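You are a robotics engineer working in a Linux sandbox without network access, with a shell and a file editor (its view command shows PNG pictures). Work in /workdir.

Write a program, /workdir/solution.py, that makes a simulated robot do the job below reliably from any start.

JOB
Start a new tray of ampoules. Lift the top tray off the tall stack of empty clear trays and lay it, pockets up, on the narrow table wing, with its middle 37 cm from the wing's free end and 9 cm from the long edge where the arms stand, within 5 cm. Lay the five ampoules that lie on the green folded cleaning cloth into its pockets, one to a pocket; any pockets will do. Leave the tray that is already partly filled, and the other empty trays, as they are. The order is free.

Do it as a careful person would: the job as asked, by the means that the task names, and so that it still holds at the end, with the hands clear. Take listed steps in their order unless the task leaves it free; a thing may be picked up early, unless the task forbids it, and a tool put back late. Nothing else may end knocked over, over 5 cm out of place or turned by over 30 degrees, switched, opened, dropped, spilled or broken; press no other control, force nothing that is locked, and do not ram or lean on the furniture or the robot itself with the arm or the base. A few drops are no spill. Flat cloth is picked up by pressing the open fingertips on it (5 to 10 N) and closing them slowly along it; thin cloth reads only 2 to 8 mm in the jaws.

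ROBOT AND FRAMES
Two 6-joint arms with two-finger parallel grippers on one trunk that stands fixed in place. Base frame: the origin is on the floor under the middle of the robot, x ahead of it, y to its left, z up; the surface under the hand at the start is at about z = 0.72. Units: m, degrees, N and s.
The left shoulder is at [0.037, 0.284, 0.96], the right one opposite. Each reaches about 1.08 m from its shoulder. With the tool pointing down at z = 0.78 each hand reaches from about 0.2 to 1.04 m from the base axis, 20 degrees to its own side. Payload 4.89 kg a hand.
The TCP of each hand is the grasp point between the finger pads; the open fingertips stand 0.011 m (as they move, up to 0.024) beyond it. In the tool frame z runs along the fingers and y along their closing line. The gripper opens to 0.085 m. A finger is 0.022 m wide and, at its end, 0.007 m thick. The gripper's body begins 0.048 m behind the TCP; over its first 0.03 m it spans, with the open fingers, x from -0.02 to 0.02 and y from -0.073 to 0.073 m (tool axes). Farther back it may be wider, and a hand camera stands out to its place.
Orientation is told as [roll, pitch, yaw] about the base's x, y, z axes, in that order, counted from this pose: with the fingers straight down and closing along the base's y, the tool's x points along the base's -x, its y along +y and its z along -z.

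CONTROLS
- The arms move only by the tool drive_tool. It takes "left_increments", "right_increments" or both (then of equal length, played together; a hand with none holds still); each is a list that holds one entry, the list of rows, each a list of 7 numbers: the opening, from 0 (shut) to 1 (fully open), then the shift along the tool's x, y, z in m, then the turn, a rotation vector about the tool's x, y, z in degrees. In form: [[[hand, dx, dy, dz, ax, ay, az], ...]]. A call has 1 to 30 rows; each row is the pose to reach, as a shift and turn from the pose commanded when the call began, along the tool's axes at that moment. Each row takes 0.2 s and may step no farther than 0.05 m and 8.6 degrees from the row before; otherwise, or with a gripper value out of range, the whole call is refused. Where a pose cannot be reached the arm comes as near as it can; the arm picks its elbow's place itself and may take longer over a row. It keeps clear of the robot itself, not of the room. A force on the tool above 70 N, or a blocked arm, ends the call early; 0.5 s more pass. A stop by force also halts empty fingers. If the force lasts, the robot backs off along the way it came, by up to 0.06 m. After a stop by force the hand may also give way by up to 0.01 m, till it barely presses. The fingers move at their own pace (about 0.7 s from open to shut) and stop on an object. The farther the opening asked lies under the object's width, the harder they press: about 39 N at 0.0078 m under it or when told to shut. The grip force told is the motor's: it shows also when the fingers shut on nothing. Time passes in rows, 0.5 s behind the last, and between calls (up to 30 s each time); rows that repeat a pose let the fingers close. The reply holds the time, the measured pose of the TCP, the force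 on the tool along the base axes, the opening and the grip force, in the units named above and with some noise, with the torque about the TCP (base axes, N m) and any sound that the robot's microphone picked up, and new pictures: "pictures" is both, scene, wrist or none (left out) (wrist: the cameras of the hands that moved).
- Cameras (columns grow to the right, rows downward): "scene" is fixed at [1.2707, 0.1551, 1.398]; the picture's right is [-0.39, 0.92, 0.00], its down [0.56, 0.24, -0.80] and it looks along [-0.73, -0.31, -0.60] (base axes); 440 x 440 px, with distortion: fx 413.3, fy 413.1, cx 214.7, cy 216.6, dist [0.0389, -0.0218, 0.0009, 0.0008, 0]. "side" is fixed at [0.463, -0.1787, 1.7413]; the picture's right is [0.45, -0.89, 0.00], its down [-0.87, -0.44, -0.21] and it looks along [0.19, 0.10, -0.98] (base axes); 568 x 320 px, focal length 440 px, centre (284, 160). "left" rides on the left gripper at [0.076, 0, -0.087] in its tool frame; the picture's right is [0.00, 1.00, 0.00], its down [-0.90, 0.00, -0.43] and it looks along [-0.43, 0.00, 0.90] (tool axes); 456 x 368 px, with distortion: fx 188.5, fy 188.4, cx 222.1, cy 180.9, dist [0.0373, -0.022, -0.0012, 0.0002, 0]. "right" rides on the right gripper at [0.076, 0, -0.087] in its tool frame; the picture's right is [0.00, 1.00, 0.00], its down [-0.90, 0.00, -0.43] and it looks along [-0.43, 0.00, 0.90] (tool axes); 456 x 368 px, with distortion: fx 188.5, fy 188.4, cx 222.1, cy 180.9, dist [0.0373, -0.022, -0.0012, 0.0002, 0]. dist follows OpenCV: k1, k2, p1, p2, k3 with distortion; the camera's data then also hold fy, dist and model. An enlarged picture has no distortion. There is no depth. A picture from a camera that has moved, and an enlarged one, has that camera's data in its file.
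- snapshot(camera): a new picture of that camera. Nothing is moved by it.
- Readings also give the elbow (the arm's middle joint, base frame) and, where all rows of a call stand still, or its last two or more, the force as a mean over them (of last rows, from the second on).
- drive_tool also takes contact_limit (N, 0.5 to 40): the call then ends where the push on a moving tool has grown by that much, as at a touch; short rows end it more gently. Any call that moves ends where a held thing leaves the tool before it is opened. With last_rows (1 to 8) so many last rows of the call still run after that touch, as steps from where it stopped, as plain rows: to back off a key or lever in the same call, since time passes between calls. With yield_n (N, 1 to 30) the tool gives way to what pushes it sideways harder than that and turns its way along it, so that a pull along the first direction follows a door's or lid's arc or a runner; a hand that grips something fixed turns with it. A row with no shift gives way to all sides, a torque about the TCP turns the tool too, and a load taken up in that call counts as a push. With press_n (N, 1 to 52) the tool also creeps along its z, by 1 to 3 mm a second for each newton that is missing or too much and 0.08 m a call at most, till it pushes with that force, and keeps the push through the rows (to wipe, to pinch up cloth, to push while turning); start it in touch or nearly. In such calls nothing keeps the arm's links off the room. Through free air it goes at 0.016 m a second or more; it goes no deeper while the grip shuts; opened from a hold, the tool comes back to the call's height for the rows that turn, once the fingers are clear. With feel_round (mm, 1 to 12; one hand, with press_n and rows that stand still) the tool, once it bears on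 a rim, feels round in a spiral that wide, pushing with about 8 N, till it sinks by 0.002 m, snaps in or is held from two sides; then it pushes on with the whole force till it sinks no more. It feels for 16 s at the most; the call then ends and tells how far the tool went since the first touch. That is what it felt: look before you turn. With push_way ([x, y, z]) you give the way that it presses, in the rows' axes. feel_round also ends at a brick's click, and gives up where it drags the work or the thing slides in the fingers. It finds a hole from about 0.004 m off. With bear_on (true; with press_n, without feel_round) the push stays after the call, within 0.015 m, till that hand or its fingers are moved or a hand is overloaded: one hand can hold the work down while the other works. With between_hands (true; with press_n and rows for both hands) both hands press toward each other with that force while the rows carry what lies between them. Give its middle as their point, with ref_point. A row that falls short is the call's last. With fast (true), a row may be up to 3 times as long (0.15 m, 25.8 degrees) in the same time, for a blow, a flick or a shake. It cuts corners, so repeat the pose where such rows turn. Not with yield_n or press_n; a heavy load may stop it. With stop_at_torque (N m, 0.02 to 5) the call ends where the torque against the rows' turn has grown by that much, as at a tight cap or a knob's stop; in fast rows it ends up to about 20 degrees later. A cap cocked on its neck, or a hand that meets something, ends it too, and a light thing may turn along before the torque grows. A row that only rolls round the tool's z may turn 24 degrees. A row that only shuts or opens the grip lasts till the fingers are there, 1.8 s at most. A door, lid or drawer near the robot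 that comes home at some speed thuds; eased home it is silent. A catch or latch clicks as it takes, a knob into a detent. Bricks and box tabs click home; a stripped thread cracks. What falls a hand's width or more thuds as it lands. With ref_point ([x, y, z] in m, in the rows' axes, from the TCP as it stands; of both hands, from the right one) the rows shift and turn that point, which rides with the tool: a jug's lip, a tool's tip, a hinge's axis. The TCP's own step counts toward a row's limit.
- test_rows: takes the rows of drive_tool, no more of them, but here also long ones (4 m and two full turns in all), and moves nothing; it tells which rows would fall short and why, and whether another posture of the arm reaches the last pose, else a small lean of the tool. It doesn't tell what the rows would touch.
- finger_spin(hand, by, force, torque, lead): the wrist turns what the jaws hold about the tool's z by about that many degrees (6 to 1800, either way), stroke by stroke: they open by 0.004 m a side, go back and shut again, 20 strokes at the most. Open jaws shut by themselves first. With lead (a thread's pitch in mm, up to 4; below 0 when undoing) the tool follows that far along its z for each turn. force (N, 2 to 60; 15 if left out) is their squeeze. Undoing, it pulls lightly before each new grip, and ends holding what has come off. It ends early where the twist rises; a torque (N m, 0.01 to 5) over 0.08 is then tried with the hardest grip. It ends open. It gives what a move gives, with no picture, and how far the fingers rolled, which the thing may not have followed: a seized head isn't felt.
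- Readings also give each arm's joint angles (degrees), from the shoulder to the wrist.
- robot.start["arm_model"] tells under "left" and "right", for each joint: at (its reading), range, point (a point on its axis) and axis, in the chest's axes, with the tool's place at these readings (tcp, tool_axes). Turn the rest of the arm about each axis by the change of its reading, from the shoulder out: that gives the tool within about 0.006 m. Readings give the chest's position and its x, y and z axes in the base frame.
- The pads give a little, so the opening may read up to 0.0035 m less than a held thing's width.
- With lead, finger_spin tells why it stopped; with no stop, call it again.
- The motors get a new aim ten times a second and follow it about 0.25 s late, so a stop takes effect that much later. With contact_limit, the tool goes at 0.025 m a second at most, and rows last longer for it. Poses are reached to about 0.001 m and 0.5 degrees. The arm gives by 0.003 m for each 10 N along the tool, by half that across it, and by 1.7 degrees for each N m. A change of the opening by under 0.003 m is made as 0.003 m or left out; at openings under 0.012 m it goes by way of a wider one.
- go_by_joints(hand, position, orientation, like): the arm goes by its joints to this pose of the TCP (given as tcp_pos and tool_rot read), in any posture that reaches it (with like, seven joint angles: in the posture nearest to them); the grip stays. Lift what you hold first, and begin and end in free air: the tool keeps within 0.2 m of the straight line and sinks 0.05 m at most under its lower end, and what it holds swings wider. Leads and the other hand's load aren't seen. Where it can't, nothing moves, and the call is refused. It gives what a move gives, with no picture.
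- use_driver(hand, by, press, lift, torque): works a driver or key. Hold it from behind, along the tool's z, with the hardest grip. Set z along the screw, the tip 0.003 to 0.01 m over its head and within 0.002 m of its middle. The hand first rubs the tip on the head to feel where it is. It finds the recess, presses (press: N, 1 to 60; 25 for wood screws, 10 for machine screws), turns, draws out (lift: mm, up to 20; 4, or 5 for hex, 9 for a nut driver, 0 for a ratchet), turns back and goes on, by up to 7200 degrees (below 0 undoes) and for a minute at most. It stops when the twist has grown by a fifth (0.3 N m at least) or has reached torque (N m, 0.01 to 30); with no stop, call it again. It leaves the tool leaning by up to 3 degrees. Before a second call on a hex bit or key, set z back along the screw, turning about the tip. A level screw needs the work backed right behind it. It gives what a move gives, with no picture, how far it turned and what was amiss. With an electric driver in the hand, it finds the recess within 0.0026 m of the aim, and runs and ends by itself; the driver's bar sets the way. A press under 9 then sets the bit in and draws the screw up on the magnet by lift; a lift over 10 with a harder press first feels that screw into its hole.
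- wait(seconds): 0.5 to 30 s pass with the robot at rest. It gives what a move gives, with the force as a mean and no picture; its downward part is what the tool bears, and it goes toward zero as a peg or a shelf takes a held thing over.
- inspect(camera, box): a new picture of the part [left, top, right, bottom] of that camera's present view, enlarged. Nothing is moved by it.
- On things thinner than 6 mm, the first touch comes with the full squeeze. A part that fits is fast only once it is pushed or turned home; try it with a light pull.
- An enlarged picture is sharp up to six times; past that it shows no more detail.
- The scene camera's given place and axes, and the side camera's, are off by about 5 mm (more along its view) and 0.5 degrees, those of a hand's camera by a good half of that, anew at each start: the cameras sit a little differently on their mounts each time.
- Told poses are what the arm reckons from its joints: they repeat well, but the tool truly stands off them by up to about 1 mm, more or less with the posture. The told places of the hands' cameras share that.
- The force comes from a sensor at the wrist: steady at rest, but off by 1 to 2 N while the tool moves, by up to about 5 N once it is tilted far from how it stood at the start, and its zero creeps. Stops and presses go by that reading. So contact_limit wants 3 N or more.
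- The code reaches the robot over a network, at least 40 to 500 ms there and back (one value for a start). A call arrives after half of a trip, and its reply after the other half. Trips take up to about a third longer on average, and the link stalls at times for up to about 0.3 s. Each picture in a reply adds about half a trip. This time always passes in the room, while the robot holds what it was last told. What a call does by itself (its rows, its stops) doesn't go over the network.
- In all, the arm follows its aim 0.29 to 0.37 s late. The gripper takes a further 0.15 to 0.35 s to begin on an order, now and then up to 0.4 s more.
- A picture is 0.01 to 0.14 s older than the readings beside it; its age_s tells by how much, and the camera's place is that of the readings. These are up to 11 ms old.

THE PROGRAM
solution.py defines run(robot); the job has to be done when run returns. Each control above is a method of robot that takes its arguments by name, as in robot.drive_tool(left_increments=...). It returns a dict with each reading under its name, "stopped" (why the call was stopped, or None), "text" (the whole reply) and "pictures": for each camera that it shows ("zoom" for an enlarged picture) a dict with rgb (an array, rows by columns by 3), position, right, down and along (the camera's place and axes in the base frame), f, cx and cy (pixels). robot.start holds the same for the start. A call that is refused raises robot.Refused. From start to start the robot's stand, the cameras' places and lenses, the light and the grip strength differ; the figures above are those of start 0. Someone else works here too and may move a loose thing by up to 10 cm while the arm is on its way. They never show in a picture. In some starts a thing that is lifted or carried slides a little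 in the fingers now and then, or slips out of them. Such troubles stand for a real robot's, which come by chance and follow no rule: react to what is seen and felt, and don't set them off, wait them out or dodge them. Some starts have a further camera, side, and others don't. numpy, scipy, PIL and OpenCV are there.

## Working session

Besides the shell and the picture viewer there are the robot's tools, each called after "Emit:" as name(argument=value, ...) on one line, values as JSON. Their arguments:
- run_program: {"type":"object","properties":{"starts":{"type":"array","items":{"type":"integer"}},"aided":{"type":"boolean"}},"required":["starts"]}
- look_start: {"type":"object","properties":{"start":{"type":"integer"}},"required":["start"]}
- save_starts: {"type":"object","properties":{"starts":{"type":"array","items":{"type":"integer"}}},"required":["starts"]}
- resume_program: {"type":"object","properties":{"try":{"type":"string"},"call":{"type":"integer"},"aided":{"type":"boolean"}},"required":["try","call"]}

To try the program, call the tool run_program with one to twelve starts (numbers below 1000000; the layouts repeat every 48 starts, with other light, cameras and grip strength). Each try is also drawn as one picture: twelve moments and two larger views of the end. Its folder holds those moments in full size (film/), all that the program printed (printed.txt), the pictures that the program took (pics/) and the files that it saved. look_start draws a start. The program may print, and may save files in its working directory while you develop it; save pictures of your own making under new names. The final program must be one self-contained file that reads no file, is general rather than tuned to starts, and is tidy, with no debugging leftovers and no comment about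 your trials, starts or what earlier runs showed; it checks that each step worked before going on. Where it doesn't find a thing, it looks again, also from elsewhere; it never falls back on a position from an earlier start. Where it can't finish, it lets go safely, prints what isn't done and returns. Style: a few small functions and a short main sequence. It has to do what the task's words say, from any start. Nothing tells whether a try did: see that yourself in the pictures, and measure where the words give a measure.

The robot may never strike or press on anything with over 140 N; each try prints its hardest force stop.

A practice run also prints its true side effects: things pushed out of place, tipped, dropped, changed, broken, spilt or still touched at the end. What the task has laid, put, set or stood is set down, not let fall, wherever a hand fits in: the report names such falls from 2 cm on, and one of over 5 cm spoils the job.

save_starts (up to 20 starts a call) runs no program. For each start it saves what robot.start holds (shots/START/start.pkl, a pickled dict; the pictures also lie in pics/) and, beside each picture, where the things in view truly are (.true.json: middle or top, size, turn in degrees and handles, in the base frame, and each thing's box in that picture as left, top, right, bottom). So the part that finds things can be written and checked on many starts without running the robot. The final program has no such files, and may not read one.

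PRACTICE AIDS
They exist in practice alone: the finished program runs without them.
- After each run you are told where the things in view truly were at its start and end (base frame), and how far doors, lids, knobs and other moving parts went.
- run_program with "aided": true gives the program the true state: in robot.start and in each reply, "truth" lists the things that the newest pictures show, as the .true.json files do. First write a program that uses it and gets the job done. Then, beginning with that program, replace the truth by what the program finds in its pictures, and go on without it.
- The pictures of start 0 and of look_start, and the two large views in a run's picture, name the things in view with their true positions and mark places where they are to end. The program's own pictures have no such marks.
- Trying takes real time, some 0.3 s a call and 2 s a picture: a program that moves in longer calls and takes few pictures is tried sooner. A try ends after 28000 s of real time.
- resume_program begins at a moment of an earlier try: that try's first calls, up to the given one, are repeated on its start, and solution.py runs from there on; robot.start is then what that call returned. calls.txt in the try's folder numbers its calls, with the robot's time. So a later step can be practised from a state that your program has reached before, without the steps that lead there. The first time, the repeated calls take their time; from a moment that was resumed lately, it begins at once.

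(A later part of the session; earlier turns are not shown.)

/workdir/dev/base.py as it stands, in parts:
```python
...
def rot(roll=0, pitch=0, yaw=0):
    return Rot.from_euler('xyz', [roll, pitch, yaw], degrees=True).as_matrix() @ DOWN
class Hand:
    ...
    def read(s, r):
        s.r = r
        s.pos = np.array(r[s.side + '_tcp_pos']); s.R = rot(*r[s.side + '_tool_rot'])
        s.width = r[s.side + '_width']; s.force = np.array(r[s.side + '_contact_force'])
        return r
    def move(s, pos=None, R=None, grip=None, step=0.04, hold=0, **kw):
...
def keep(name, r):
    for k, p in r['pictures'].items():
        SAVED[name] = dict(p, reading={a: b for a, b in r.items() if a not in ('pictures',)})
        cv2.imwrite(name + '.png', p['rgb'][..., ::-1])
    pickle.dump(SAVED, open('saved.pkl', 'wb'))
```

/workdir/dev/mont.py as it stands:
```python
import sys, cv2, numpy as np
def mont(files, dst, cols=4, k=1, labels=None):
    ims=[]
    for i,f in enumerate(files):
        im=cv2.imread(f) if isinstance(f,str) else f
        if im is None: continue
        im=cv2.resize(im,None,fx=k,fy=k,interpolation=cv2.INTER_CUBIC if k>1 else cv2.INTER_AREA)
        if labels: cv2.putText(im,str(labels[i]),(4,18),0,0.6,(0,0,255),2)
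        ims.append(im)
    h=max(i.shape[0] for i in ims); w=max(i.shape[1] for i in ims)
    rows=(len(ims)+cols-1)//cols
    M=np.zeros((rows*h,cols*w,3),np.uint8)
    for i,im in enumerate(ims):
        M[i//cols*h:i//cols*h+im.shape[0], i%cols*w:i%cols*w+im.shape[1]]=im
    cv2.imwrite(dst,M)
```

View /workdir/view/m1.png

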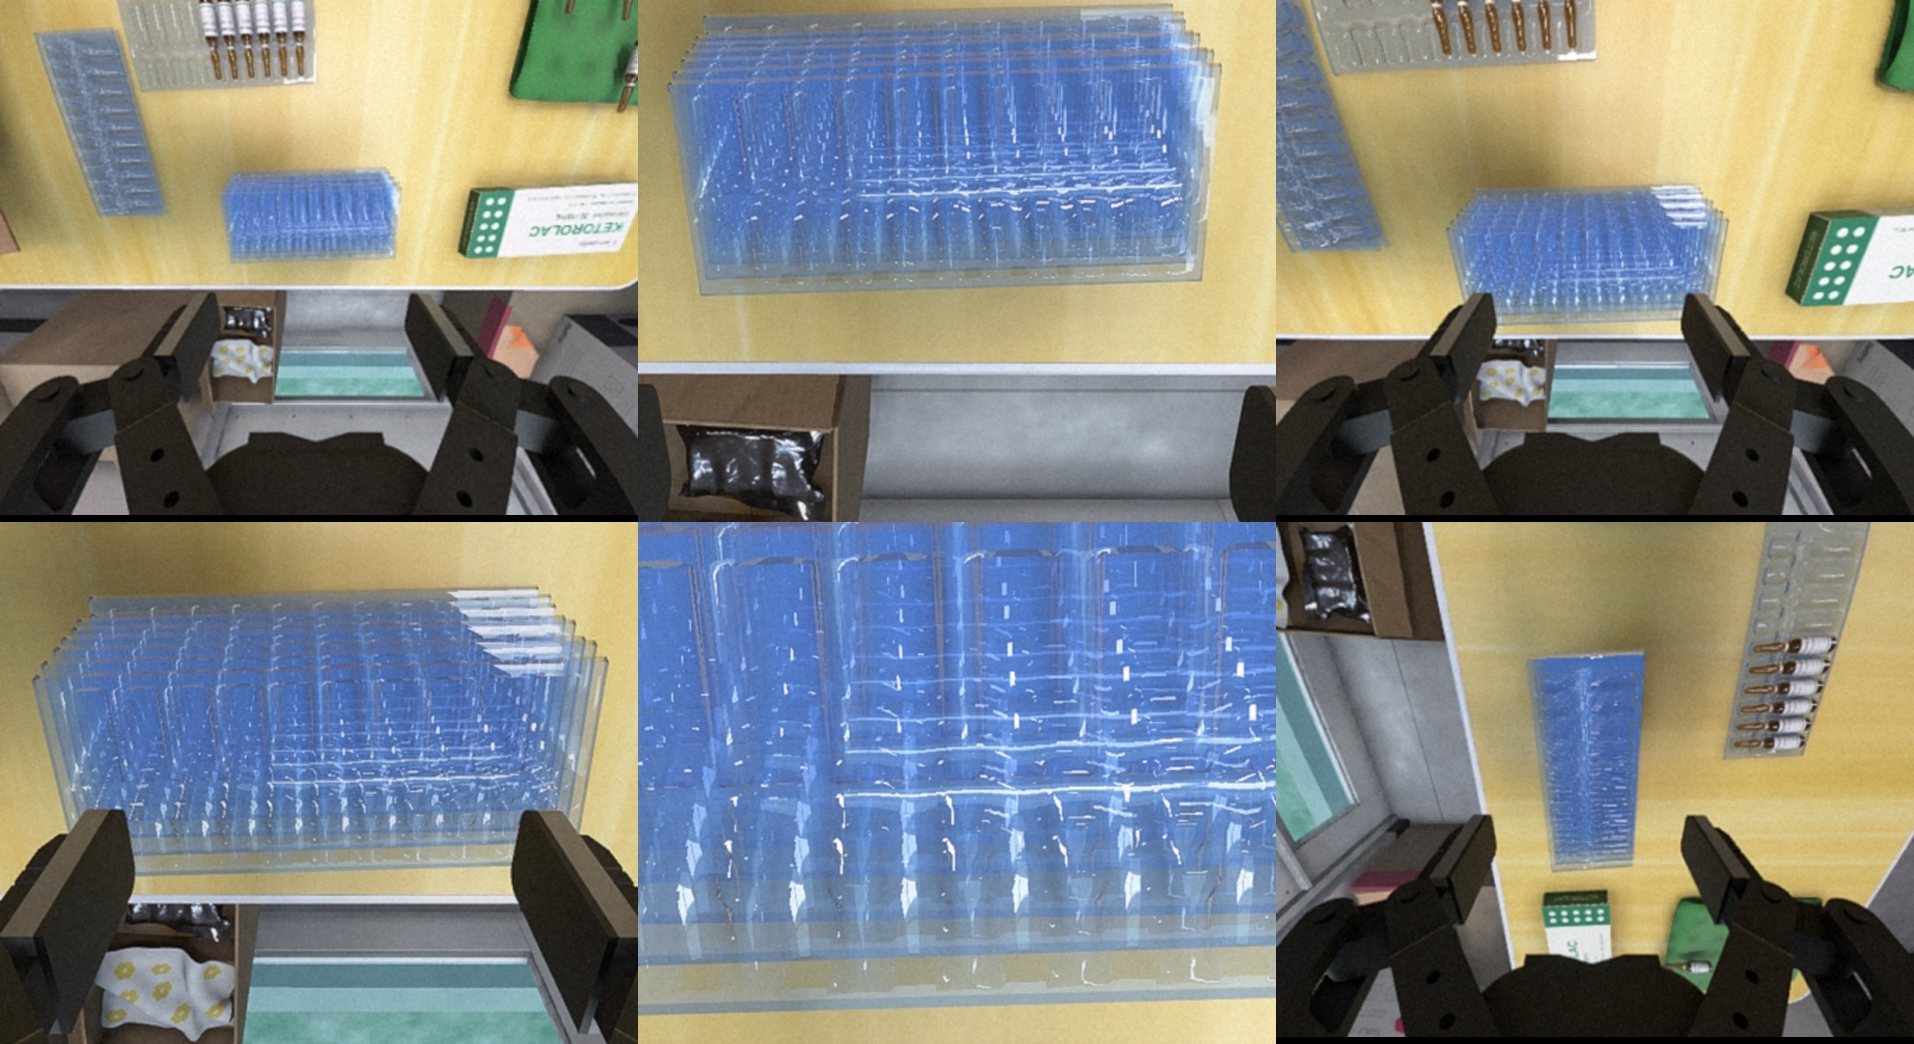

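View /workdir/view/m2.png

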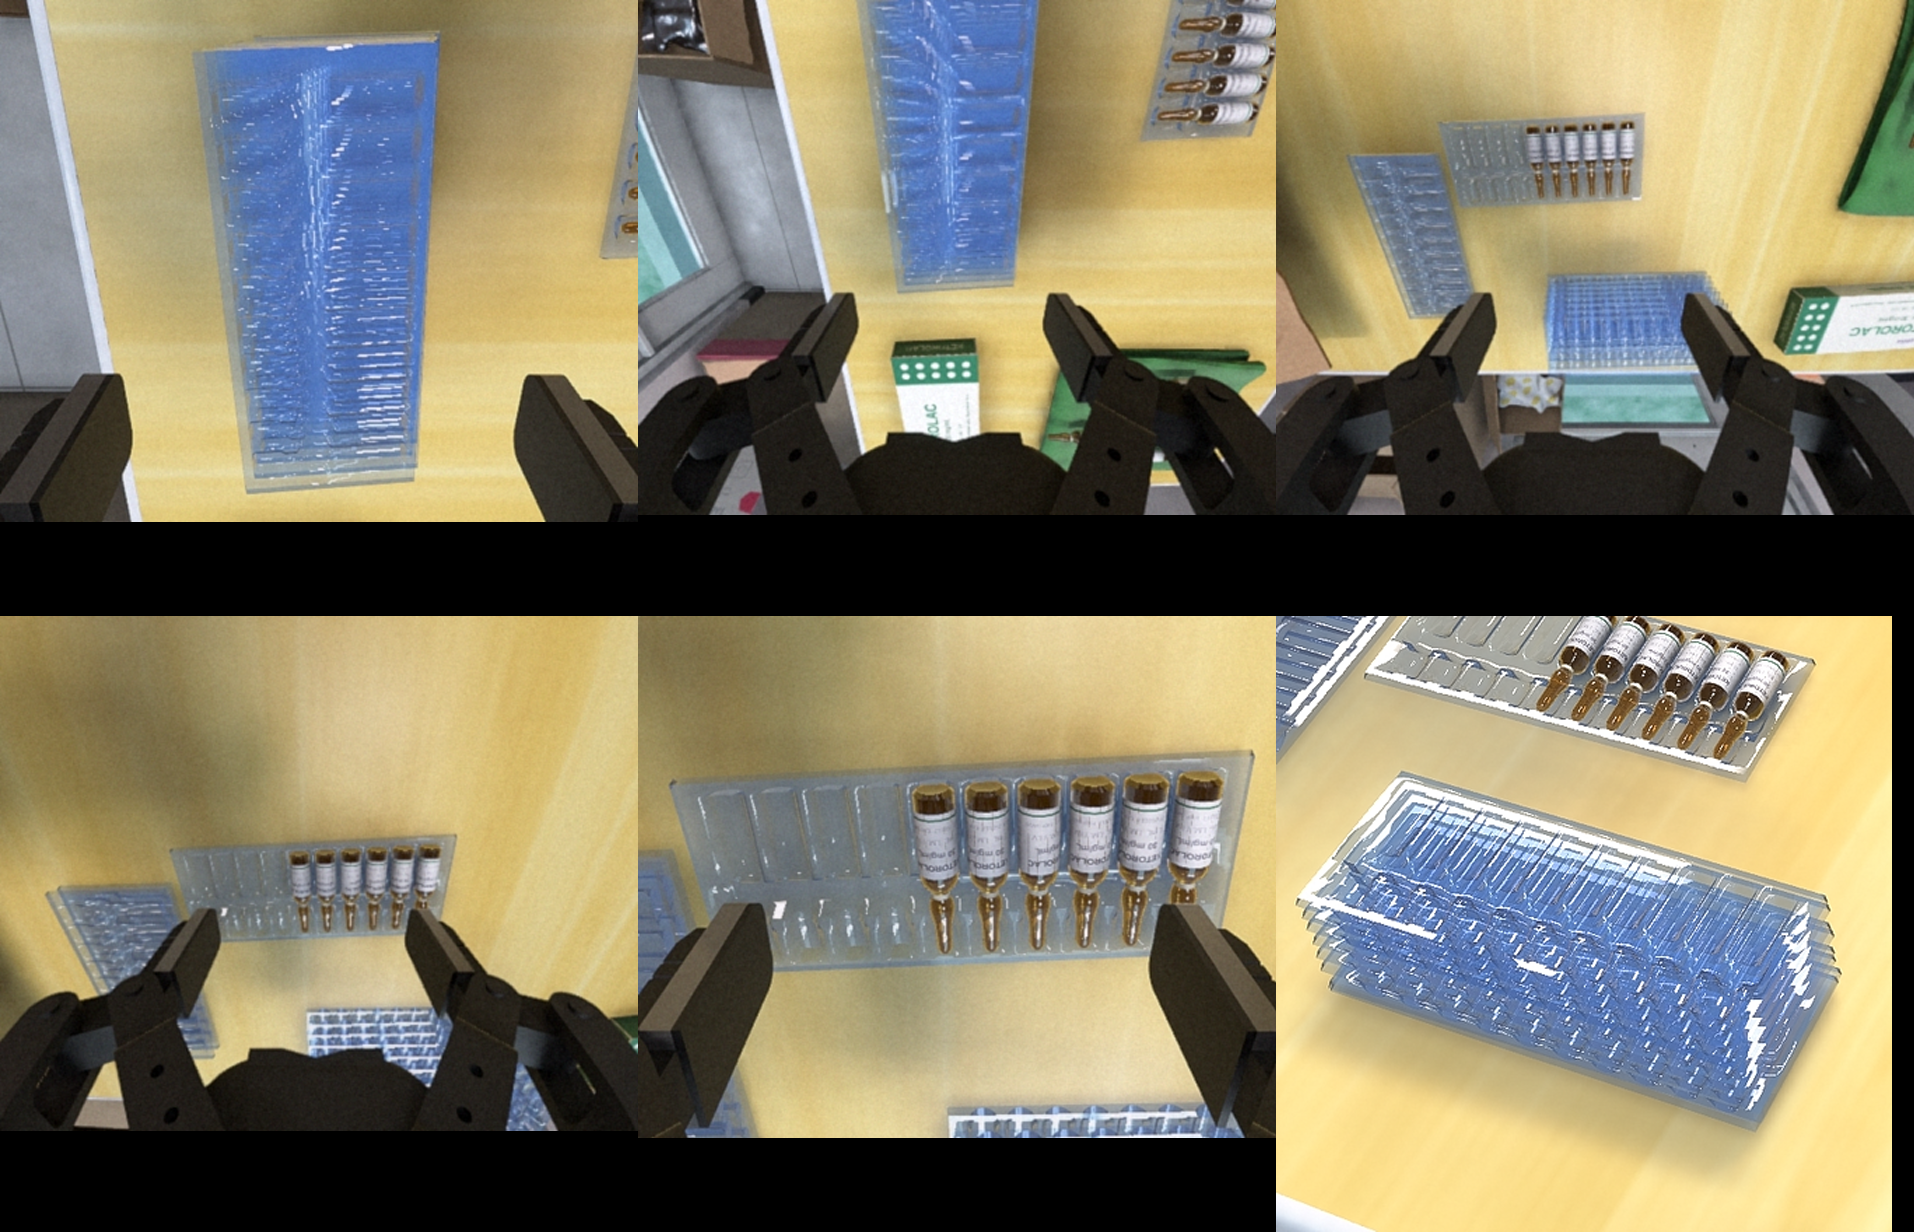

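```bash
cd /workdir; cat dev/base.py > solution.py; cat >> solution.py <<'E'
def run(robot):
    T = robot.start['truth']
    o = np.array([t for t in T if 'wing' in t['name']][0]['top'])
    R = Hand(robot, 'right')
    g = o + [-0.11, -0.04, 0]
    R.move(g + [0, 0, 0.06], rot())
    for w in (85, 75, 68, 60, 40, 22, 16, 10, 0):
        R.move(g + [0, 0, 0.032], rot(), grip=w / 85, hold=5)
        if w in (85, 60, 22, 10, 0):
            keep(f'f{w}', robot.inspect(camera='right', box=[130, 170, 314, 320]))
        r = R.move(g + [0, 0, 0.005], rot(), step=0.002, contact_limit=3)
        p0, f0 = R.pos.copy(), R.force.copy()
        R.read(robot.wait(seconds=0.5))
        print(w, r['stopped'], R.width, p0 - g, f0, R.pos - g, R.force, R.r['right_tool_rot'], R.r['time_s'])
        R.move(g + [0, 0, 0.032], rot())
    print(r['text'])
E
```

```text
(no output)
```

Emit:
run_program(starts=[0], aided=true)

```text
start 0: the program ran to its end; ended at 66 s after 42 calls; force stops 0; side effects: none; picture: runs/005_start0/film.png
truly, at the start (base frame, m): empty ampoule tray middle [0.806, -0.179, 0.771], turned -88.0 degrees; narrow table wing top [0.69, -0.13, 0.72], turned -90.0 degrees; ampoule middle [0.636, -0.005, 0.745], turned -90.0 degrees; empty ampoule tray top [0.806, -0.179, 0.768], turned -88.0 degrees; ampoule middle [0.636, 0.04, 0.745], turned -90.0 degrees; ampoule middle [0.636, 0.085, 0.745], turned -90.0 degrees; ampoule middle [0.636, 0.13, 0.745], turned -90.0 degrees; ampoule middle [0.696, 0.06, 0.745], turned -90.0 degrees; ampoule middle [0.673, -0.215, 0.726], turned -87.0 degrees; ampoule middle [0.673, -0.228, 0.726], turned -87.0 degrees; ampoule middle [0.672, -0.202, 0.726], turned -87.0 degrees; ampoule middle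 [0.674, -0.241, 0.726], turned -87.0 degrees; ampoule middle [0.671, -0.189, 0.726], turned -87.0 degrees; ampoule middle [0.675, -0.254, 0.726], turned -87.0 degrees; begun ampoule tray middle [0.674, -0.248, 0.723], turned -87.0 degrees; empty ampoule tray middle [0.804, -0.179, 0.764], turned -88.0 degrees
truly, at the end (base frame, m): empty ampoule tray middle [0.806, -0.179, 0.771], turned -88.0 degrees; narrow table wing top [0.69, -0.13, 0.72], turned -90.0 degrees; ampoule middle [0.636, -0.005, 0.745], turned -90.0 degrees; empty ampoule tray top [0.806, -0.179, 0.768], turned -88.0 degrees; ampoule middle [0.636, 0.04, 0.745], turned -90.0 degrees; ampoule middle [0.636, 0.085, 0.745], turned -90.0 degrees; ampoule middle [0.636, 0.13, 0.745], turned -90.0 degrees; ampoule middle [0.696, 0.06, 0.745], turned -90.0 degrees; ampoule middle [0.671, -0.189, 0.726], turned -87.0 degrees; ampoule middle [0.672, -0.202, 0.726], turned -87.0 degrees; ampoule middle [0.673, -0.215, 0.726], turned -87.0 degrees; ampoule middle [0.673, -0.228, 0.726], turned -87.0 degrees; ampoule middle [0.674, -0.241, 0.726], turned -87.0 degrees; begun ampoule tray middle [0.674, -0.248, 0.723], turned -87.0 degrees; ampoule middle [0.675, -0.254, 0.726], turned -87.0 degrees; empty ampoule tray middle [0.797, -0.181, 0.723], turned -89.0 degrees
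pose now lies on the row's line, as far along as the tool got 0.0604 [0.0004 0.0002 0.0188] [-0.1 -0.1  0.3] [0.0004 0.0002 0.0188] [ 0.  -0.2  0.3] [0.0, 0.0, 0.0] 31.0
40 stopped in row 8 (right hand): the force on the tool changed by as much as was asked; the commanded pose now lies on the row's line, as far along as the tool got 0.0404 [1.00e-04 2.00e-04 2.22e-02] [ 0.  -0.5  0. ] [-1.00e-04  1.00e-04  2.23e-02] [-0.4 -0.4  0.8] [-0.2, 0.4, 0.0] 37.8
22 stopped in row 6 (right hand): the force on the tool changed by as much as was asked; the commanded pose now lies on the row's line, as far along as the tool got 0.0224 [-1.0e-04  0.0e+00  2.4e-02] [ 0.2 -0.2 -0.3] [-1.0e-04  0.0e+00  2.4e-02] [-0.1 -0.3 -0.3] [0.0, 0.0, 0.0] 44.5
16 stopped in row 6 (right hand): the force on the tool changed by as much as was asked; the commanded pose now lies on the row's line, as far along as the tool got 0.0164 [0.0005 0.     0.0241] [ 0.3 -0.2  0.9] [0.0004 0.     0.0241] [ 0.  -0.1  0.5] [0.0, 0.0, 0.0] 51.0
10 stopped in row 6 (right hand): the force on the tool changed by as much as was asked; the commanded pose now lies on the row's line, as far along as the tool got 0.0104 [-1.00e-04  1.00e-04  2.42e-02] [ 0.1 -0.1  0.5] [-0.0002  0.0001  0.0242] [-0.4 -0.4  0.4] [0.0, -0.1, 0.0] 58.0
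0 stopped in row 6 (right hand): the force on the tool changed by as much as was asked; the commanded pose now lies on the row's line, as far along as the tool got 0.0 [1.00e-04 2.00e-04 2.37e-02] [ 0.3 -0.7  0.3] [1.00e-04 2.00e-04 2.37e-02] [ 0.2 -0.9  0. ] [0.0, 0.0, 0.0] 64.8
time_s: 63.5
left_tcp_pos: [0.5985, 0.1934, 1.0095]
left_tool_rot: [0.0, 0.0, 0.0]
left_contact_force: [0.0, 0.1, -0.9]
left_ft_torque: [0.02, 0.01, 0.02]
left_width: 0.0852
left_gripper_force: 0.0
left_joint angles: [9.5, 13.1, 0.0, 95.1, 108.2, 90.0, 9.5]
left_elbow: [0.1541, 0.397, 1.3738]
right_tcp_pos: [0.5801, -0.1698, 0.7437]
right_tool_rot: [0.0, 0.0, 0.0]
right_contact_force: [0.3, -0.7, 0.3]
right_ft_torque: [0.11, 0.04, 0.01]
right_width: 0.0
right_gripper_force: 28.3
right_joint angles: [12.2, 34.6, 0.0, 111.3, 145.8, 90.0, 12.3]
right_elbow: [0.294, -0.3621, 1.3099]
right joints allow a turn about the tool's z of: [160.0, -180.0]
chest position: [-0.0, 0.0001, 0.9601]
chest axes: [[1.0, 0.0, 0.0], [0.0, 1.0, 0.0], [0.0, 0.0, 1.0]]
stopped in row 6 (right hand): the force on the tool changed by as much as was asked; the commanded pose now lies on the row's line, as far along as the tool got
```

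```bash
cd /workdir; head -4 runs/005_start0/printed.txt | cut -c1-3,160-400; python3 -c "
import sys; sys.path.insert(0,'dev')
from mont import *
d='runs/005_start0/'
mont([d+n+'.png' for n in ['f85','f60','f22','f10']],'view/m1.png',2,1.5)
"
cat dev/base.py > solution.py; cat >> solution.py <<'E'
def show(r, tag):
    print(tag, r['time_s'], r['right_tcp_pos'], r['right_tool_rot'], r['right_width'], r['right_gripper_force'], r['right_contact_force'], (r['stopped'] or '')[:60])
    for t in r['truth']:
        if t['name'] == 'empty ampoule tray' and 'centre' in t: print('    ', t['centre'], t['yaw'], t['tilt'], t['foot_top_z'])
def run(robot):
    T = robot.start['truth']
    o = np.array([t for t in T if 'wing' in t['name']][0]['top'])
    R = Hand(robot, 'right'); L = Hand(robot, 'left')
    st = o + [0.116, -0.049, 0.051]
    # the left hand watches along the stack
    L.move(st + [0, 0.17, 0.13], rot(yaw=-90))
    L.move(st + [0, 0.14, 0.06], rot(yaw=-90) @ Rot.from_euler('y', -30, degrees=True).as_matrix())
    keep('w0', robot.snapshot(camera='left'))
    G = rot(pitch=4) @ Rot.from_euler('z', -92, degrees=True).as_matrix()
    n = -G[:, 2]
    top = st + 0.0035 * n
    R.move(top + 0.07 * n, G, grip=72 / 85)
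    box = [160, 130, 290, 240]
    show(R.move(top + (0.019 - 0.004) * n, G, step=0.01, hold=2, pictures='both'), 'down')
    keep('w1', robot.inspect(camera='left', box=box))
    keep('r1', robot.inspect(camera='right', box=[130, 170, 314, 320]))
    for w in (66, 62, 58):
        show(R.move(grip=w / 85, hold=4, pictures='both'), f'grip{w}')
    keep('w2', robot.inspect(camera='left', box=box))
    keep('r2', robot.inspect(camera='right', box=[130, 170, 314, 320]))
    show(R.move(R.pos + 0.015 * n, step=0.003, hold=2, pictures='both'), 'up')
    keep('w3', robot.inspect(camera='left', box=box))
    show(R.move(R.pos + 0.015 * n, step=0.01, hold=2, pictures='both'), 'up')
    keep('r3', robot.snapshot(camera='right'))
    g = o + [-0.11, -0.04, 0]
    G2 = rot(yaw=90)
    show(R.move(g + [0, 0, 0.08], G2, step=0.02, pictures='both'), 'over')
    show(R.move(g + [0, 0, 0.03], G2, step=0.02, pictures='both'), 'over')
    show(R.move(g + [0, 0, 0.015], G2, step=0.002, contact_limit=3, pictures='both'), 'touch')
    show(R.move(grip=70 / 85, hold=4, pictures='both'), 'open')
    show(R.move(g + [0, 0, 0.08], G2, step=0.02, pictures='both'), 'up')
    keep('r4', robot.snapshot(camera='right'))
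E
```

```text
85 ol got 0.0852 [0.0004 0.0003 0.0107] [-0.1 -0.1  0.4] [0.0003 0.0003 0.0107] [-0.2 -0.3  0. ] [0.0, 0.0, 0.0] 9.0
75 ol got 0.0752 [0.0005 0.0003 0.0143] [0.  0.3 0.5] [0.0005 0.0003 0.0143] [0.2 0.2 0.1] [0.0, 0.0, 0.0] 16.4
68 ol got 0.0684 [0.0005 0.0002 0.0167] [-0.3  0.1  0.8] [0.0005 0.0002 0.0167] [ 0.  -0.1  0.6] [0.0, 0.0, 0.0] 23.6
60 l got 0.0604 [0.0004 0.0002 0.0188] [-0.1 -0.1  0.3] [0.0004 0.0002 0.0188] [ 0.  -0.2  0.3] [0.0, 0.0, 0.0] 31.0
```

View /workdir/view/m1.png

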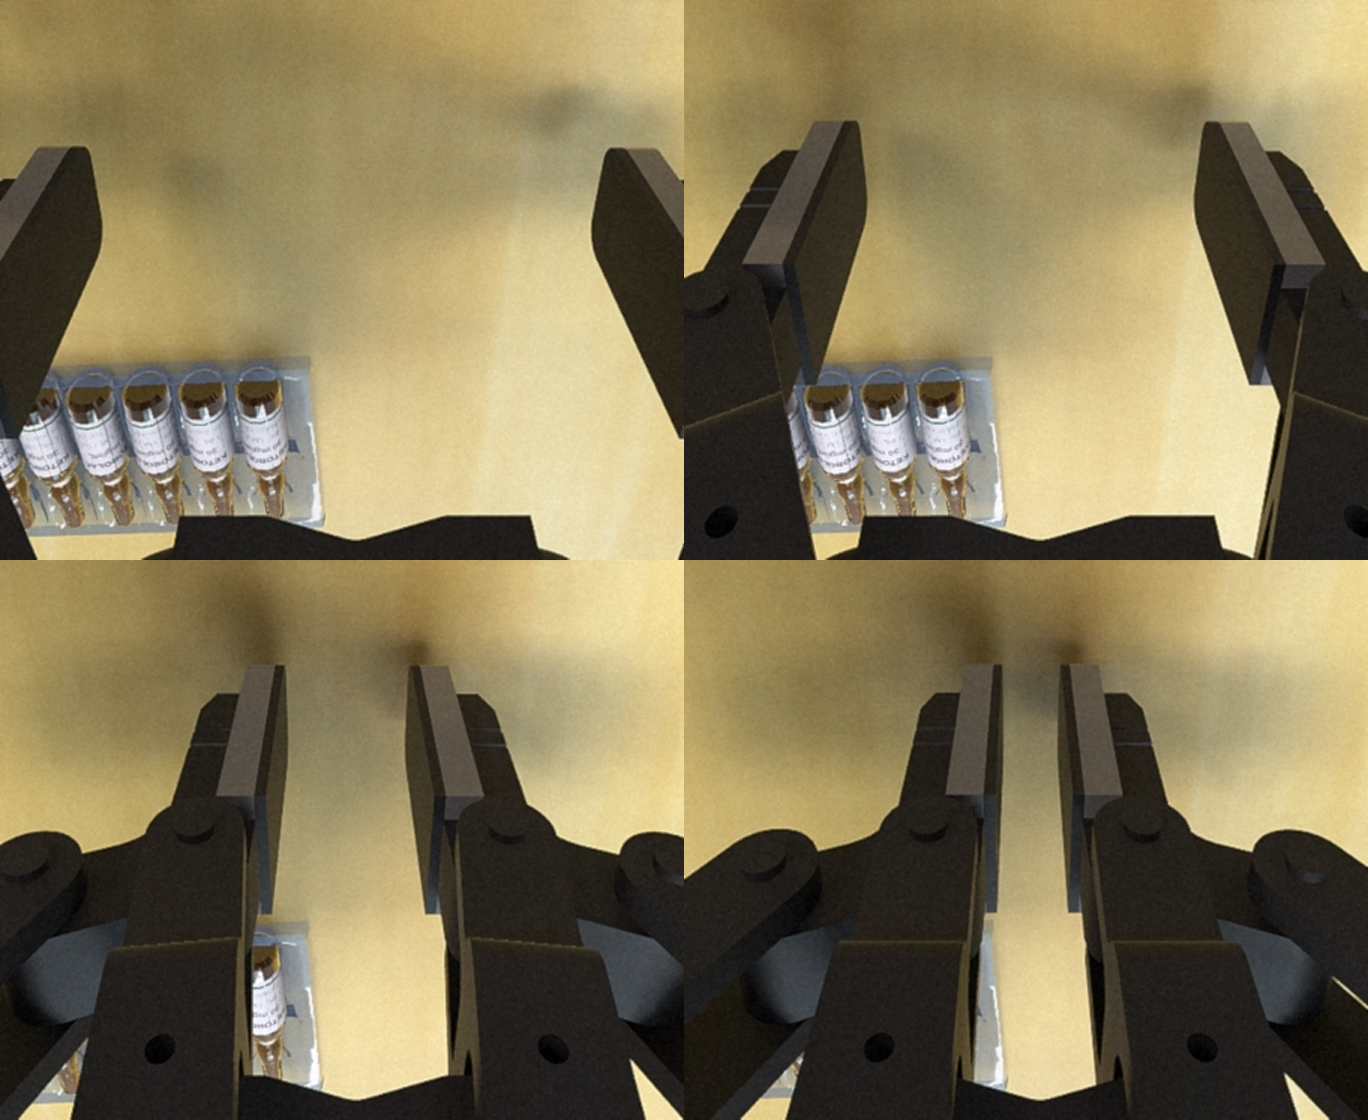

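Emit:
run_program(starts=[0], aided=true)

```text
start 0: the program ran to its end; ended at 39 s after 22 calls; force stops 0; side effects: none; picture: runs/006_start0/film.png
truly, at the start (base frame, m): empty ampoule tray middle [0.806, -0.179, 0.771], turned -88.0 degrees; narrow table wing top [0.69, -0.13, 0.72], turned -90.0 degrees; ampoule middle [0.636, -0.005, 0.745], turned -90.0 degrees; empty ampoule tray top [0.806, -0.179, 0.768], turned -88.0 degrees; ampoule middle [0.636, 0.04, 0.745], turned -90.0 degrees; ampoule middle [0.636, 0.085, 0.745], turned -90.0 degrees; ampoule middle [0.636, 0.13, 0.745], turned -90.0 degrees; ampoule middle [0.696, 0.06, 0.745], turned -90.0 degrees; ampoule middle [0.673, -0.215, 0.726], turned -87.0 degrees; ampoule middle [0.673, -0.228, 0.726], turned -87.0 degrees; ampoule middle [0.672, -0.202, 0.726], turned -87.0 degrees; ampoule middle [0.674, -0.241, 0.726], turned -87.0 degrees; ampoule middle [0.671, -0.189, 0.726], turned -87.0 degrees; ampoule middle [0.675, -0.254, 0.726], turned -87.0 degrees; begun ampoule tray middle [0.674, -0.248, 0.723], turned -87.0 degrees; empty ampoule tray middle [0.804, -0.179, 0.764], turned -88.0 degrees
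truly, at the end (base frame, m): empty ampoule tray middle [0.806, -0.179, 0.771], turned -88.0 degrees; narrow table wing top [0.69, -0.13, 0.72], turned -90.0 degrees; ampoule middle [0.636, -0.005, 0.745], turned -90.0 degrees; empty ampoule tray top [0.806, -0.179, 0.768], turned -88.0 degrees; ampoule middle [0.636, 0.04, 0.745], turned -90.0 degrees; ampoule middle [0.636, 0.085, 0.745], turned -90.0 degrees; ampoule middle [0.636, 0.13, 0.745], turned -90.0 degrees; ampoule middle [0.696, 0.06, 0.745], turned -90.0 degrees; carton end flap middle [0.818, -0.025, 0.729], turned to 0.0 degrees (shut 0.0, open 92.0); ampoule middle [0.671, -0.189, 0.726], turned -87.0 degrees; ampoule middle [0.672, -0.202, 0.726], turned -87.0 degrees; ampoule middle [0.673, -0.215, 0.726], turned -87.0 degrees; ampoule middle [0.673, -0.228, 0.726], turned -87.0 degrees; carton front panel middle [0.813, 0.05, 0.738], turned to 0.9 degrees (shut 86.0, open 0.0); ampoule middle [0.674, -0.241, 0.726], turned -87.0 degrees; carton side panel middle [0.78, 0.048, 0.73], turned to 0.9 degrees (shut 86.0, open 0.0)
truly, parts that move: carton front panel turns from 86 (shut) to 0 (open) degrees: 0.9 at the start, 0.9 to 0.9 on the way, 0.9 at the end; carton side panel turns from 86 (shut) to 0 (open) degrees: 0.9 at the start, 0.9 to 0.9 on the way, 0.9 at the end; carton side panel turns from 86 (shut) to 0 (open) degrees: 0.9 at the start, 0.9 to 0.9 on the way, 0.9 at the end; carton end flap turns from 0 (shut) to 92 (open) degrees: 0 at the start, 0 to 0 on the way, 0 at the end; carton side panel turns from 86 (shut) to 0 (open) degrees: 0.9 at the start, 0.9 to 0.9 on the way, 0.9 at the end
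0.179, 0.764] -88.0 3 [0.759, 0.769]
     [0.804, -0.18, 0.757] -89.0 3 [0.752, 0.762]
     [0.802, -0.18, 0.75] -88.0 2 [0.746, 0.755]
     [0.801, -0.18, 0.743] -88.0 2 [0.739, 0.748]
     [0.8, -0.18, 0.737] -88.0 1 [0.733, 0.741]
     [0.799, -0.179, 0.73] -87.0 1 [0.726, 0.734]
     [0.797, -0.181, 0.723] -89.0 0 [0.72, 0.727]
grip58 19.3 [0.8081, -0.1797, 0.7901] [4.0, -0.2, 91.9] 0.058 0.0 [-0.2, -0.4, 0.5] 
     [0.806, -0.179, 0.771] -88.0 4 [0.765, 0.776]
     [0.804, -0.179, 0.764] -88.0 3 [0.759, 0.769]
     [0.804, -0.18, 0.757] -89.0 3 [0.752, 0.762]
     [0.802, -0.18, 0.75] -88.0 2 [0.746, 0.755]
     [0.801, -0.18, 0.743] -88.0 2 [0.739, 0.748]
     [0.8, -0.18, 0.737] -88.0 1 [0.733, 0.741]
     [0.799, -0.179, 0.73] -87.0 1 [0.726, 0.734]
     [0.797, -0.181, 0.723] -89.0 0 [0.72, 0.727]
up 22.6 [0.8089, -0.1791, 0.805] [4.0, -0.2, 91.9] 0.0584 0.1 [0.2, -0.2, -0.1] 
     [0.806, -0.179, 0.771] -88.0 4 [0.765, 0.776]
     [0.804, -0.179, 0.764] -88.0 3 [0.759, 0.769]
     [0.804, -0.18, 0.757] -89.0 3 [0.752, 0.762]
     [0.802, -0.18, 0.75] -88.0 2 [0.746, 0.755]
     [0.801, -0.18, 0.743] -88.0 2 [0.739, 0.748]
     [0.8, -0.18, 0.737] -88.0 1 [0.733, 0.741]
     [0.799, -0.179, 0.73] -87.0 1 [0.726, 0.734]
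     [0.797, -0.181, 0.723] -89.0 0 [0.72, 0.727]
up 24.9 [0.8101, -0.1795, 0.82] [4.0, -0.2, 91.9] 0.0584 0.1 [0.2, -0.2, 0.1] 
     [0.806, -0.179, 0.771] -88.0 4 [0.765, 0.776]
     [0.804, -0.179, 0.764] -88.0 3 [0.759, 0.769]
     [0.804, -0.18, 0.757] -89.0 3 [0.752, 0.762]
     [0.802, -0.18, 0.75] -88.0 2 [0.746, 0.755]
     [0.801, -0.18, 0.743] -88.0 2 [0.739, 0.748]
     [0.8, -0.18, 0.737] -88.0 1 [0.733, 0.741]
     [0.799, -0.179, 0.73] -87.0 1 [0.726, 0.734]
     [0.797, -0.181, 0.723] -89.0 0 [0.72, 0.727]
over 28.9 [0.5795, -0.1708, 0.8001] [0.1, 0.2, 90.2] 0.058 0.0 [0.3, 0.2, -0.1] 
     [0.806, -0.179, 0.771] -88.0 4 [0.765, 0.776]
over 30.7 [0.5798, -0.1691, 0.749] [-0.1, 0.1, 90.2] 0.058 0.0 [0.2, -0.3, 0.0] 
     [0.806, -0.179, 0.771] -88.0 4 [0.765, 0.776]
touch 33.3 [0.5804, -0.1699, 0.7392] [-0.1, 0.0, 89.7] 0.0584 0.4 [-0.4, -0.1, 0.3] stopped in row 8 (right hand): the force on the tool changed
     [0.806, -0.179, 0.771] -88.0 4 [0.765, 0.776]
open 35.9 [0.5804, -0.1699, 0.7392] [-0.2, 0.0, 89.7] 0.0704 0.1 [0.1, -0.1, 0.0] 
     [0.806, -0.179, 0.771] -88.0 4 [0.765, 0.776]
up 37.8 [0.5805, -0.1709, 0.8] [0.3, -0.3, 90.2] 0.0704 0.1 [0.4, -0.1, -0.5] 
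     [0.806, -0.179, 0.771] -88.0 4 [0.765, 0.776]
```

```bash
cd /workdir; grep -v '^  ' runs/006_start0/printed.txt | cut -c1-200; python3 -c "
import sys; sys.path.insert(0,'dev')
from mont import *
d='runs/006_start0/'
mont([d+n+'.png' for n in ['w1','w2','r1','r2']],'view/m1.png',2,1.6)
"
```

```text
down 11.2 [0.8081, -0.1797, 0.79] [4.0, -0.1, 91.9] 0.0724 0.0 [-0.2, -0.5, 0.5] 
grip66 14.5 [0.8081, -0.1797, 0.7901] [4.0, -0.2, 91.9] 0.066 0.2 [0.0, -0.4, 0.6] 
grip62 17.0 [0.8081, -0.1797, 0.7901] [4.0, -0.1, 91.9] 0.062 0.1 [-0.5, -0.6, 0.5] 
grip58 19.3 [0.8081, -0.1797, 0.7901] [4.0, -0.2, 91.9] 0.058 0.0 [-0.2, -0.4, 0.5] 
up 22.6 [0.8089, -0.1791, 0.805] [4.0, -0.2, 91.9] 0.0584 0.1 [0.2, -0.2, -0.1] 
up 24.9 [0.8101, -0.1795, 0.82] [4.0, -0.2, 91.9] 0.0584 0.1 [0.2, -0.2, 0.1] 
over 28.9 [0.5795, -0.1708, 0.8001] [0.1, 0.2, 90.2] 0.058 0.0 [0.3, 0.2, -0.1] 
over 30.7 [0.5798, -0.1691, 0.749] [-0.1, 0.1, 90.2] 0.058 0.0 [0.2, -0.3, 0.0] 
touch 33.3 [0.5804, -0.1699, 0.7392] [-0.1, 0.0, 89.7] 0.0584 0.4 [-0.4, -0.1, 0.3] stopped in row 8 (right hand): the force on the tool changed
open 35.9 [0.5804, -0.1699, 0.7392] [-0.2, 0.0, 89.7] 0.0704 0.1 [0.1, -0.1, 0.0] 
up 37.8 [0.5805, -0.1709, 0.8] [0.3, -0.3, 90.2] 0.0704 0.1 [0.4, -0.1, -0.5] 
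```

View /workdir/view/m1.png

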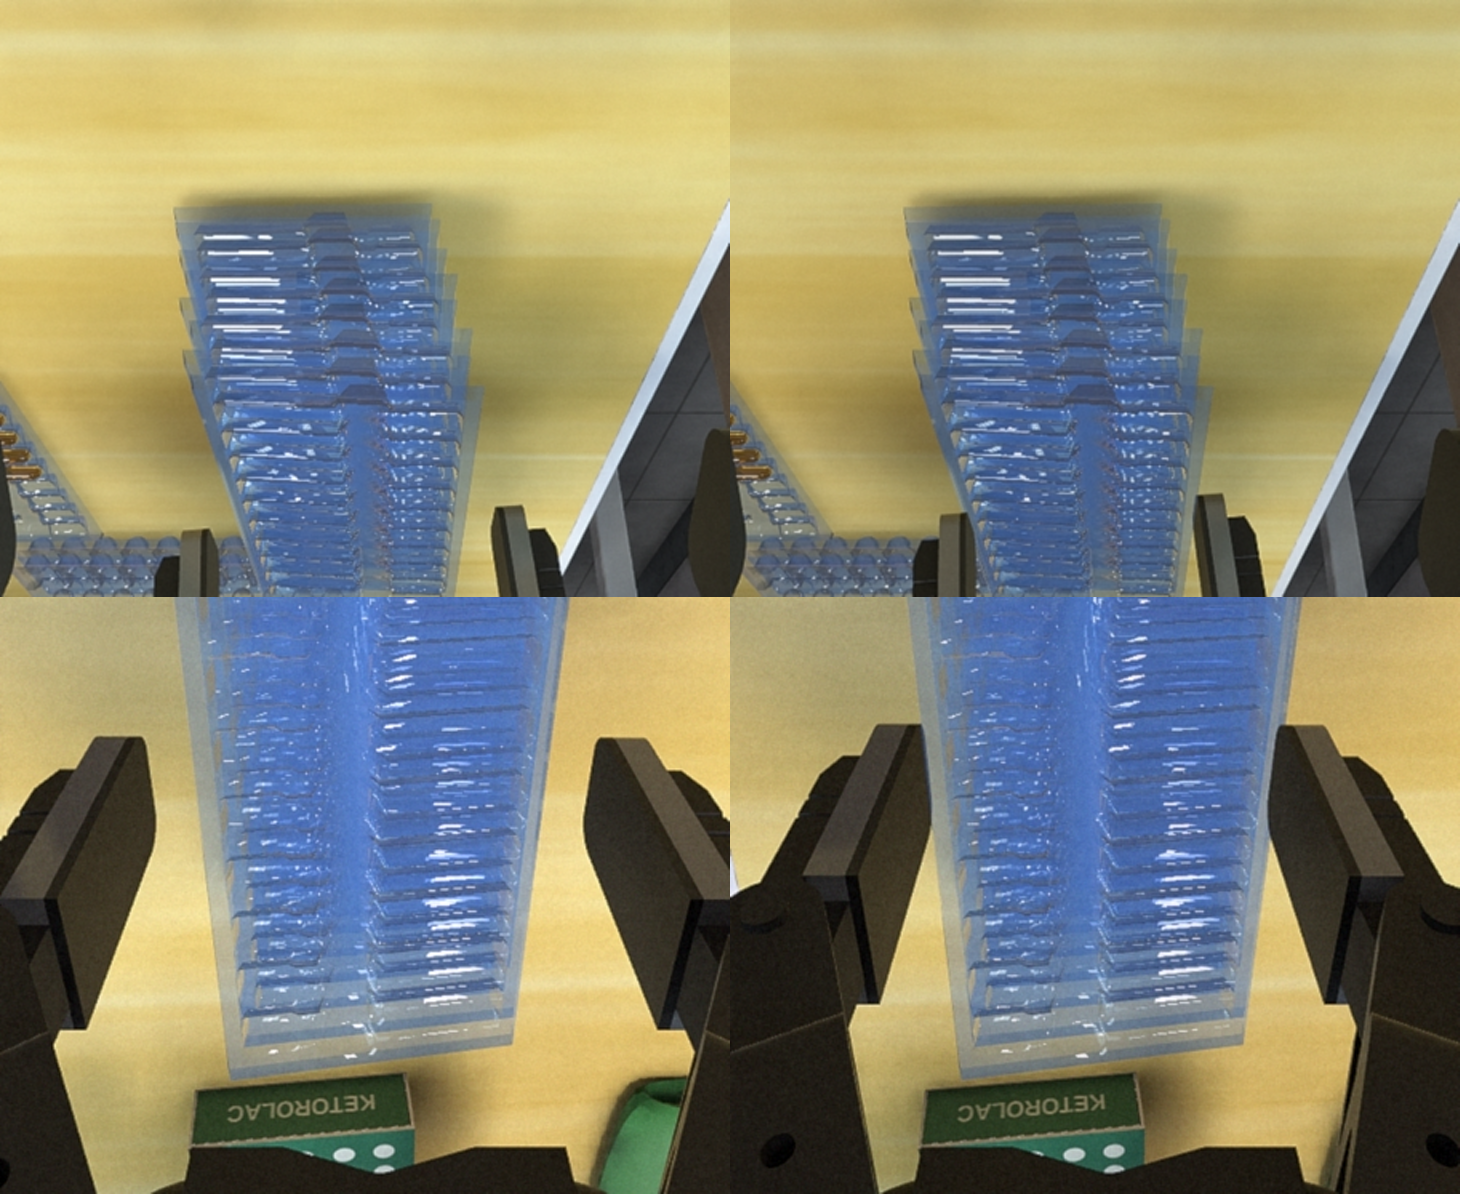

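```bash
cd /workdir; cat runs/006_start0/calls.txt | tr '\n' ';'; cat dev/base.py > solution.py; cat >> solution.py <<'E'
def show(r, tag, n=2):
    print(tag, r['time_s'], r['right_tcp_pos'], r['right_tool_rot'], r['right_width'], r['right_gripper_force'], r['right_contact_force'], (r['stopped'] or '')[:60])
    for t in [t for t in r['truth'] if t['name'] == 'empty ampoule tray' and 'centre' in t][:n]: print('    ', t['centre'], t['yaw'], t['tilt'], t['foot_top_z'])
def run(robot):
    o = np.array([0.69, -0.13, 0.72])
    R = Hand(robot, 'right'); L = Hand(robot, 'left')
    n = -R.R[:, 2]
    box = [160, 130, 290, 240]
    for w in (57, 54):
        show(R.move(grip=w / 85, hold=4, pictures='both'), f'grip{w}')
        if R.r['right_gripper_force'] > 3: break
    keep('w2', robot.inspect(camera='left', box=box))
    keep('r2', robot.inspect(camera='right', box=[130, 170, 314, 320]))
    show(R.move(R.pos + 0.015 * n, step=0.003, hold=2, pictures='both'), 'up')
    keep('w3', robot.inspect(camera='left', box=box))
    show(R.move(R.pos + 0.015 * n, step=0.01, hold=2, pictures='both'), 'up')
    keep('r3', robot.snapshot(camera='right'))
    g = o + [-0.11, -0.04, 0]
    G2 = rot(yaw=90)
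    show(R.move(g + [0, 0, 0.08], G2, step=0.02, pictures='both'), 'over')
    show(R.move(g + [0, 0, 0.03], G2, step=0.02, pictures='both'), 'over')
    show(R.move(g + [0, 0, 0.015], G2, step=0.002, contact_limit=3, pictures='both'), 'touch')
    show(R.move(grip=70 / 85, hold=4, pictures='both'), 'open')
    show(R.move(g + [0, 0, 0.08], G2, step=0.02, pictures='both'), 'up')
    keep('r4', robot.snapshot(camera='right'))
E
```

```text
1 3.2 s drive_tool;2 4.9 s drive_tool;3 5.1 s snapshot;4 8.7 s drive_tool;5 11.2 s drive_tool;6 11.7 s inspect;7 12.1 s inspect;8 14.5 s drive_tool;9 17.0 s drive_tool;10 19.3 s drive_tool;11 19.8 s inspect;12 20.2 s inspect;13 22.6 s drive_tool;14 23.1 s inspect;15 24.9 s drive_tool;16 25.4 s snapshot;17 28.9 s drive_tool;18 30.7 s drive_tool;19 33.3 s drive_tool;20 35.9 s drive_tool;21 37.8 s drive_tool;22 38.3 s snapshot;
```

Emit:
resume_program(try="runs/006_start0", call=9, aided=true)

```text
start 0: the program ran to its end; ended at 41 s after 14 calls; force stops 0; side effects: none; picture: runs/007_start0/film.png
truly, at the start (base frame, m): empty ampoule tray middle [0.806, -0.179, 0.771], turned -88.0 degrees; narrow table wing top [0.69, -0.13, 0.72], turned -90.0 degrees; ampoule middle [0.636, -0.005, 0.745], turned -90.0 degrees; empty ampoule tray top [0.806, -0.179, 0.768], turned -88.0 degrees; ampoule middle [0.636, 0.04, 0.745], turned -90.0 degrees; ampoule middle [0.636, 0.085, 0.745], turned -90.0 degrees; ampoule middle [0.636, 0.13, 0.745], turned -90.0 degrees; ampoule middle [0.696, 0.06, 0.745], turned -90.0 degrees; ampoule middle [0.673, -0.215, 0.726], turned -87.0 degrees; ampoule middle [0.673, -0.228, 0.726], turned -87.0 degrees; ampoule middle [0.672, -0.202, 0.726], turned -87.0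 degrees; ampoule middle [0.674, -0.241, 0.726], turned -87.0 degrees; ampoule middle [0.671, -0.189, 0.726], turned -87.0 degrees; ampoule middle [0.675, -0.254, 0.726], turned -87.0 degrees; begun ampoule tray middle [0.674, -0.248, 0.723], turned -87.0 degrees; empty ampoule tray middle [0.804, -0.179, 0.764], turned -88.0 degrees
truly, at the end (base frame, m): empty ampoule tray middle [0.804, -0.179, 0.771], turned -88.0 degrees; narrow table wing top [0.69, -0.13, 0.72], turned -90.0 degrees; ampoule middle [0.636, -0.005, 0.745], turned -90.0 degrees; empty ampoule tray top [0.804, -0.179, 0.768], turned -88.0 degrees; ampoule middle [0.636, 0.04, 0.745], turned -90.0 degrees; ampoule middle [0.636, 0.085, 0.745], turned -90.0 degrees; ampoule middle [0.636, 0.13, 0.745], turned -90.0 degrees; ampoule middle [0.696, 0.06, 0.745], turned -90.0 degrees; carton end flap middle [0.818, -0.025, 0.729], turned to 0.0 degrees (shut 0.0, open 92.0); ampoule middle [0.671, -0.189, 0.726], turned -87.0 degrees; ampoule middle [0.672, -0.202, 0.726], turned -87.0 degrees; ampoule middle [0.673, -0.215, 0.726], turned -87.0 degrees; ampoule middle [0.673, -0.228, 0.726], turned -87.0 degrees; carton front panel middle [0.813, 0.05, 0.738], turned to 0.9 degrees (shut 86.0, open 0.0); ampoule middle [0.674, -0.241, 0.726], turned -87.0 degrees; carton side panel middle [0.78, 0.048, 0.73], turned to 0.9 degrees (shut 86.0, open 0.0)
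truly, parts that move: carton front panel turns from 86 (shut) to 0 (open) degrees: 0.9 at the start, 0.9 to 0.9 on the way, 0.9 at the end; carton side panel turns from 86 (shut) to 0 (open) degrees: 0.9 at the start, 0.9 to 0.9 on the way, 0.9 at the end; carton side panel turns from 86 (shut) to 0 (open) degrees: 0.9 at the start, 0.9 to 0.9 on the way, 0.9 at the end; carton end flap turns from 0 (shut) to 92 (open) degrees: 0 at the start, 0 to 0 on the way, 0 at the end; carton side panel turns from 86 (shut) to 0 (open) degrees: 0.9 at the start, 0.9 to 0.9 on the way, 0.9 at the end
grip57 19.3 [0.8082, -0.1795, 0.7901] [4.0, -0.2, 91.9] 0.0572 0.1 [-0.2, -0.4, 0.5] 
     [0.805, -0.179, 0.771] -88.0 4 [0.765, 0.776]
     [0.804, -0.179, 0.764] -88.0 3 [0.759, 0.769]
grip54 21.5 [0.8082, -0.1795, 0.7901] [4.0, -0.2, 91.9] 0.0544 0.1 [-0.1, -0.1, 0.5] 
     [0.804, -0.179, 0.77] -88.0 4 [0.765, 0.776]
     [0.803, -0.179, 0.764] -88.0 3 [0.759, 0.769]
up 25.1 [0.8086, -0.1792, 0.8048] [4.0, -0.2, 91.9] 0.054 0.0 [0.1, -0.3, 0.0] 
     [0.804, -0.179, 0.771] -88.0 4 [0.765, 0.776]
     [0.803, -0.179, 0.764] -88.0 3 [0.759, 0.769]
up 27.4 [0.8094, -0.1795, 0.8204] [4.0, -0.2, 91.9] 0.054 0.0 [-0.2, -0.4, -0.2] 
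     [0.804, -0.179, 0.771] -88.0 4 [0.765, 0.776]
     [0.803, -0.179, 0.764] -88.0 3 [0.759, 0.769]
over 31.4 [0.58, -0.1706, 0.7999] [-0.1, -0.1, 90.3] 0.054 0.2 [-0.4, 0.0, -0.3] 
     [0.804, -0.179, 0.771] -88.0 4 [0.765, 0.776]
over 33.1 [0.5804, -0.1705, 0.7497] [0.0, 0.4, 89.8] 0.054 0.2 [-0.1, -0.3, -0.1] 
     [0.804, -0.179, 0.771] -88.0 4 [0.765, 0.776]
touch 35.6 [0.5801, -0.1698, 0.74] [0.2, 0.0, 89.8] 0.0544 0.0 [-0.1, 0.2, 0.3] stopped in row 7 (right hand): the force on the tool changed
     [0.804, -0.179, 0.771] -88.0 4 [0.765, 0.776]
open 38.1 [0.5801, -0.1698, 0.74] [0.2, -0.1, 89.8] 0.07 0.0 [-0.1, 0.2, 0.0] 
     [0.804, -0.179, 0.771] -88.0 4 [0.765, 0.776]
up 40.1 [0.5801, -0.1699, 0.8] [0.0, -0.1, 90.3] 0.0704 0.2 [-0.2, 0.0, -0.5] 
     [0.804, -0.179, 0.771] -88.0 4 [0.765, 0.776]
```

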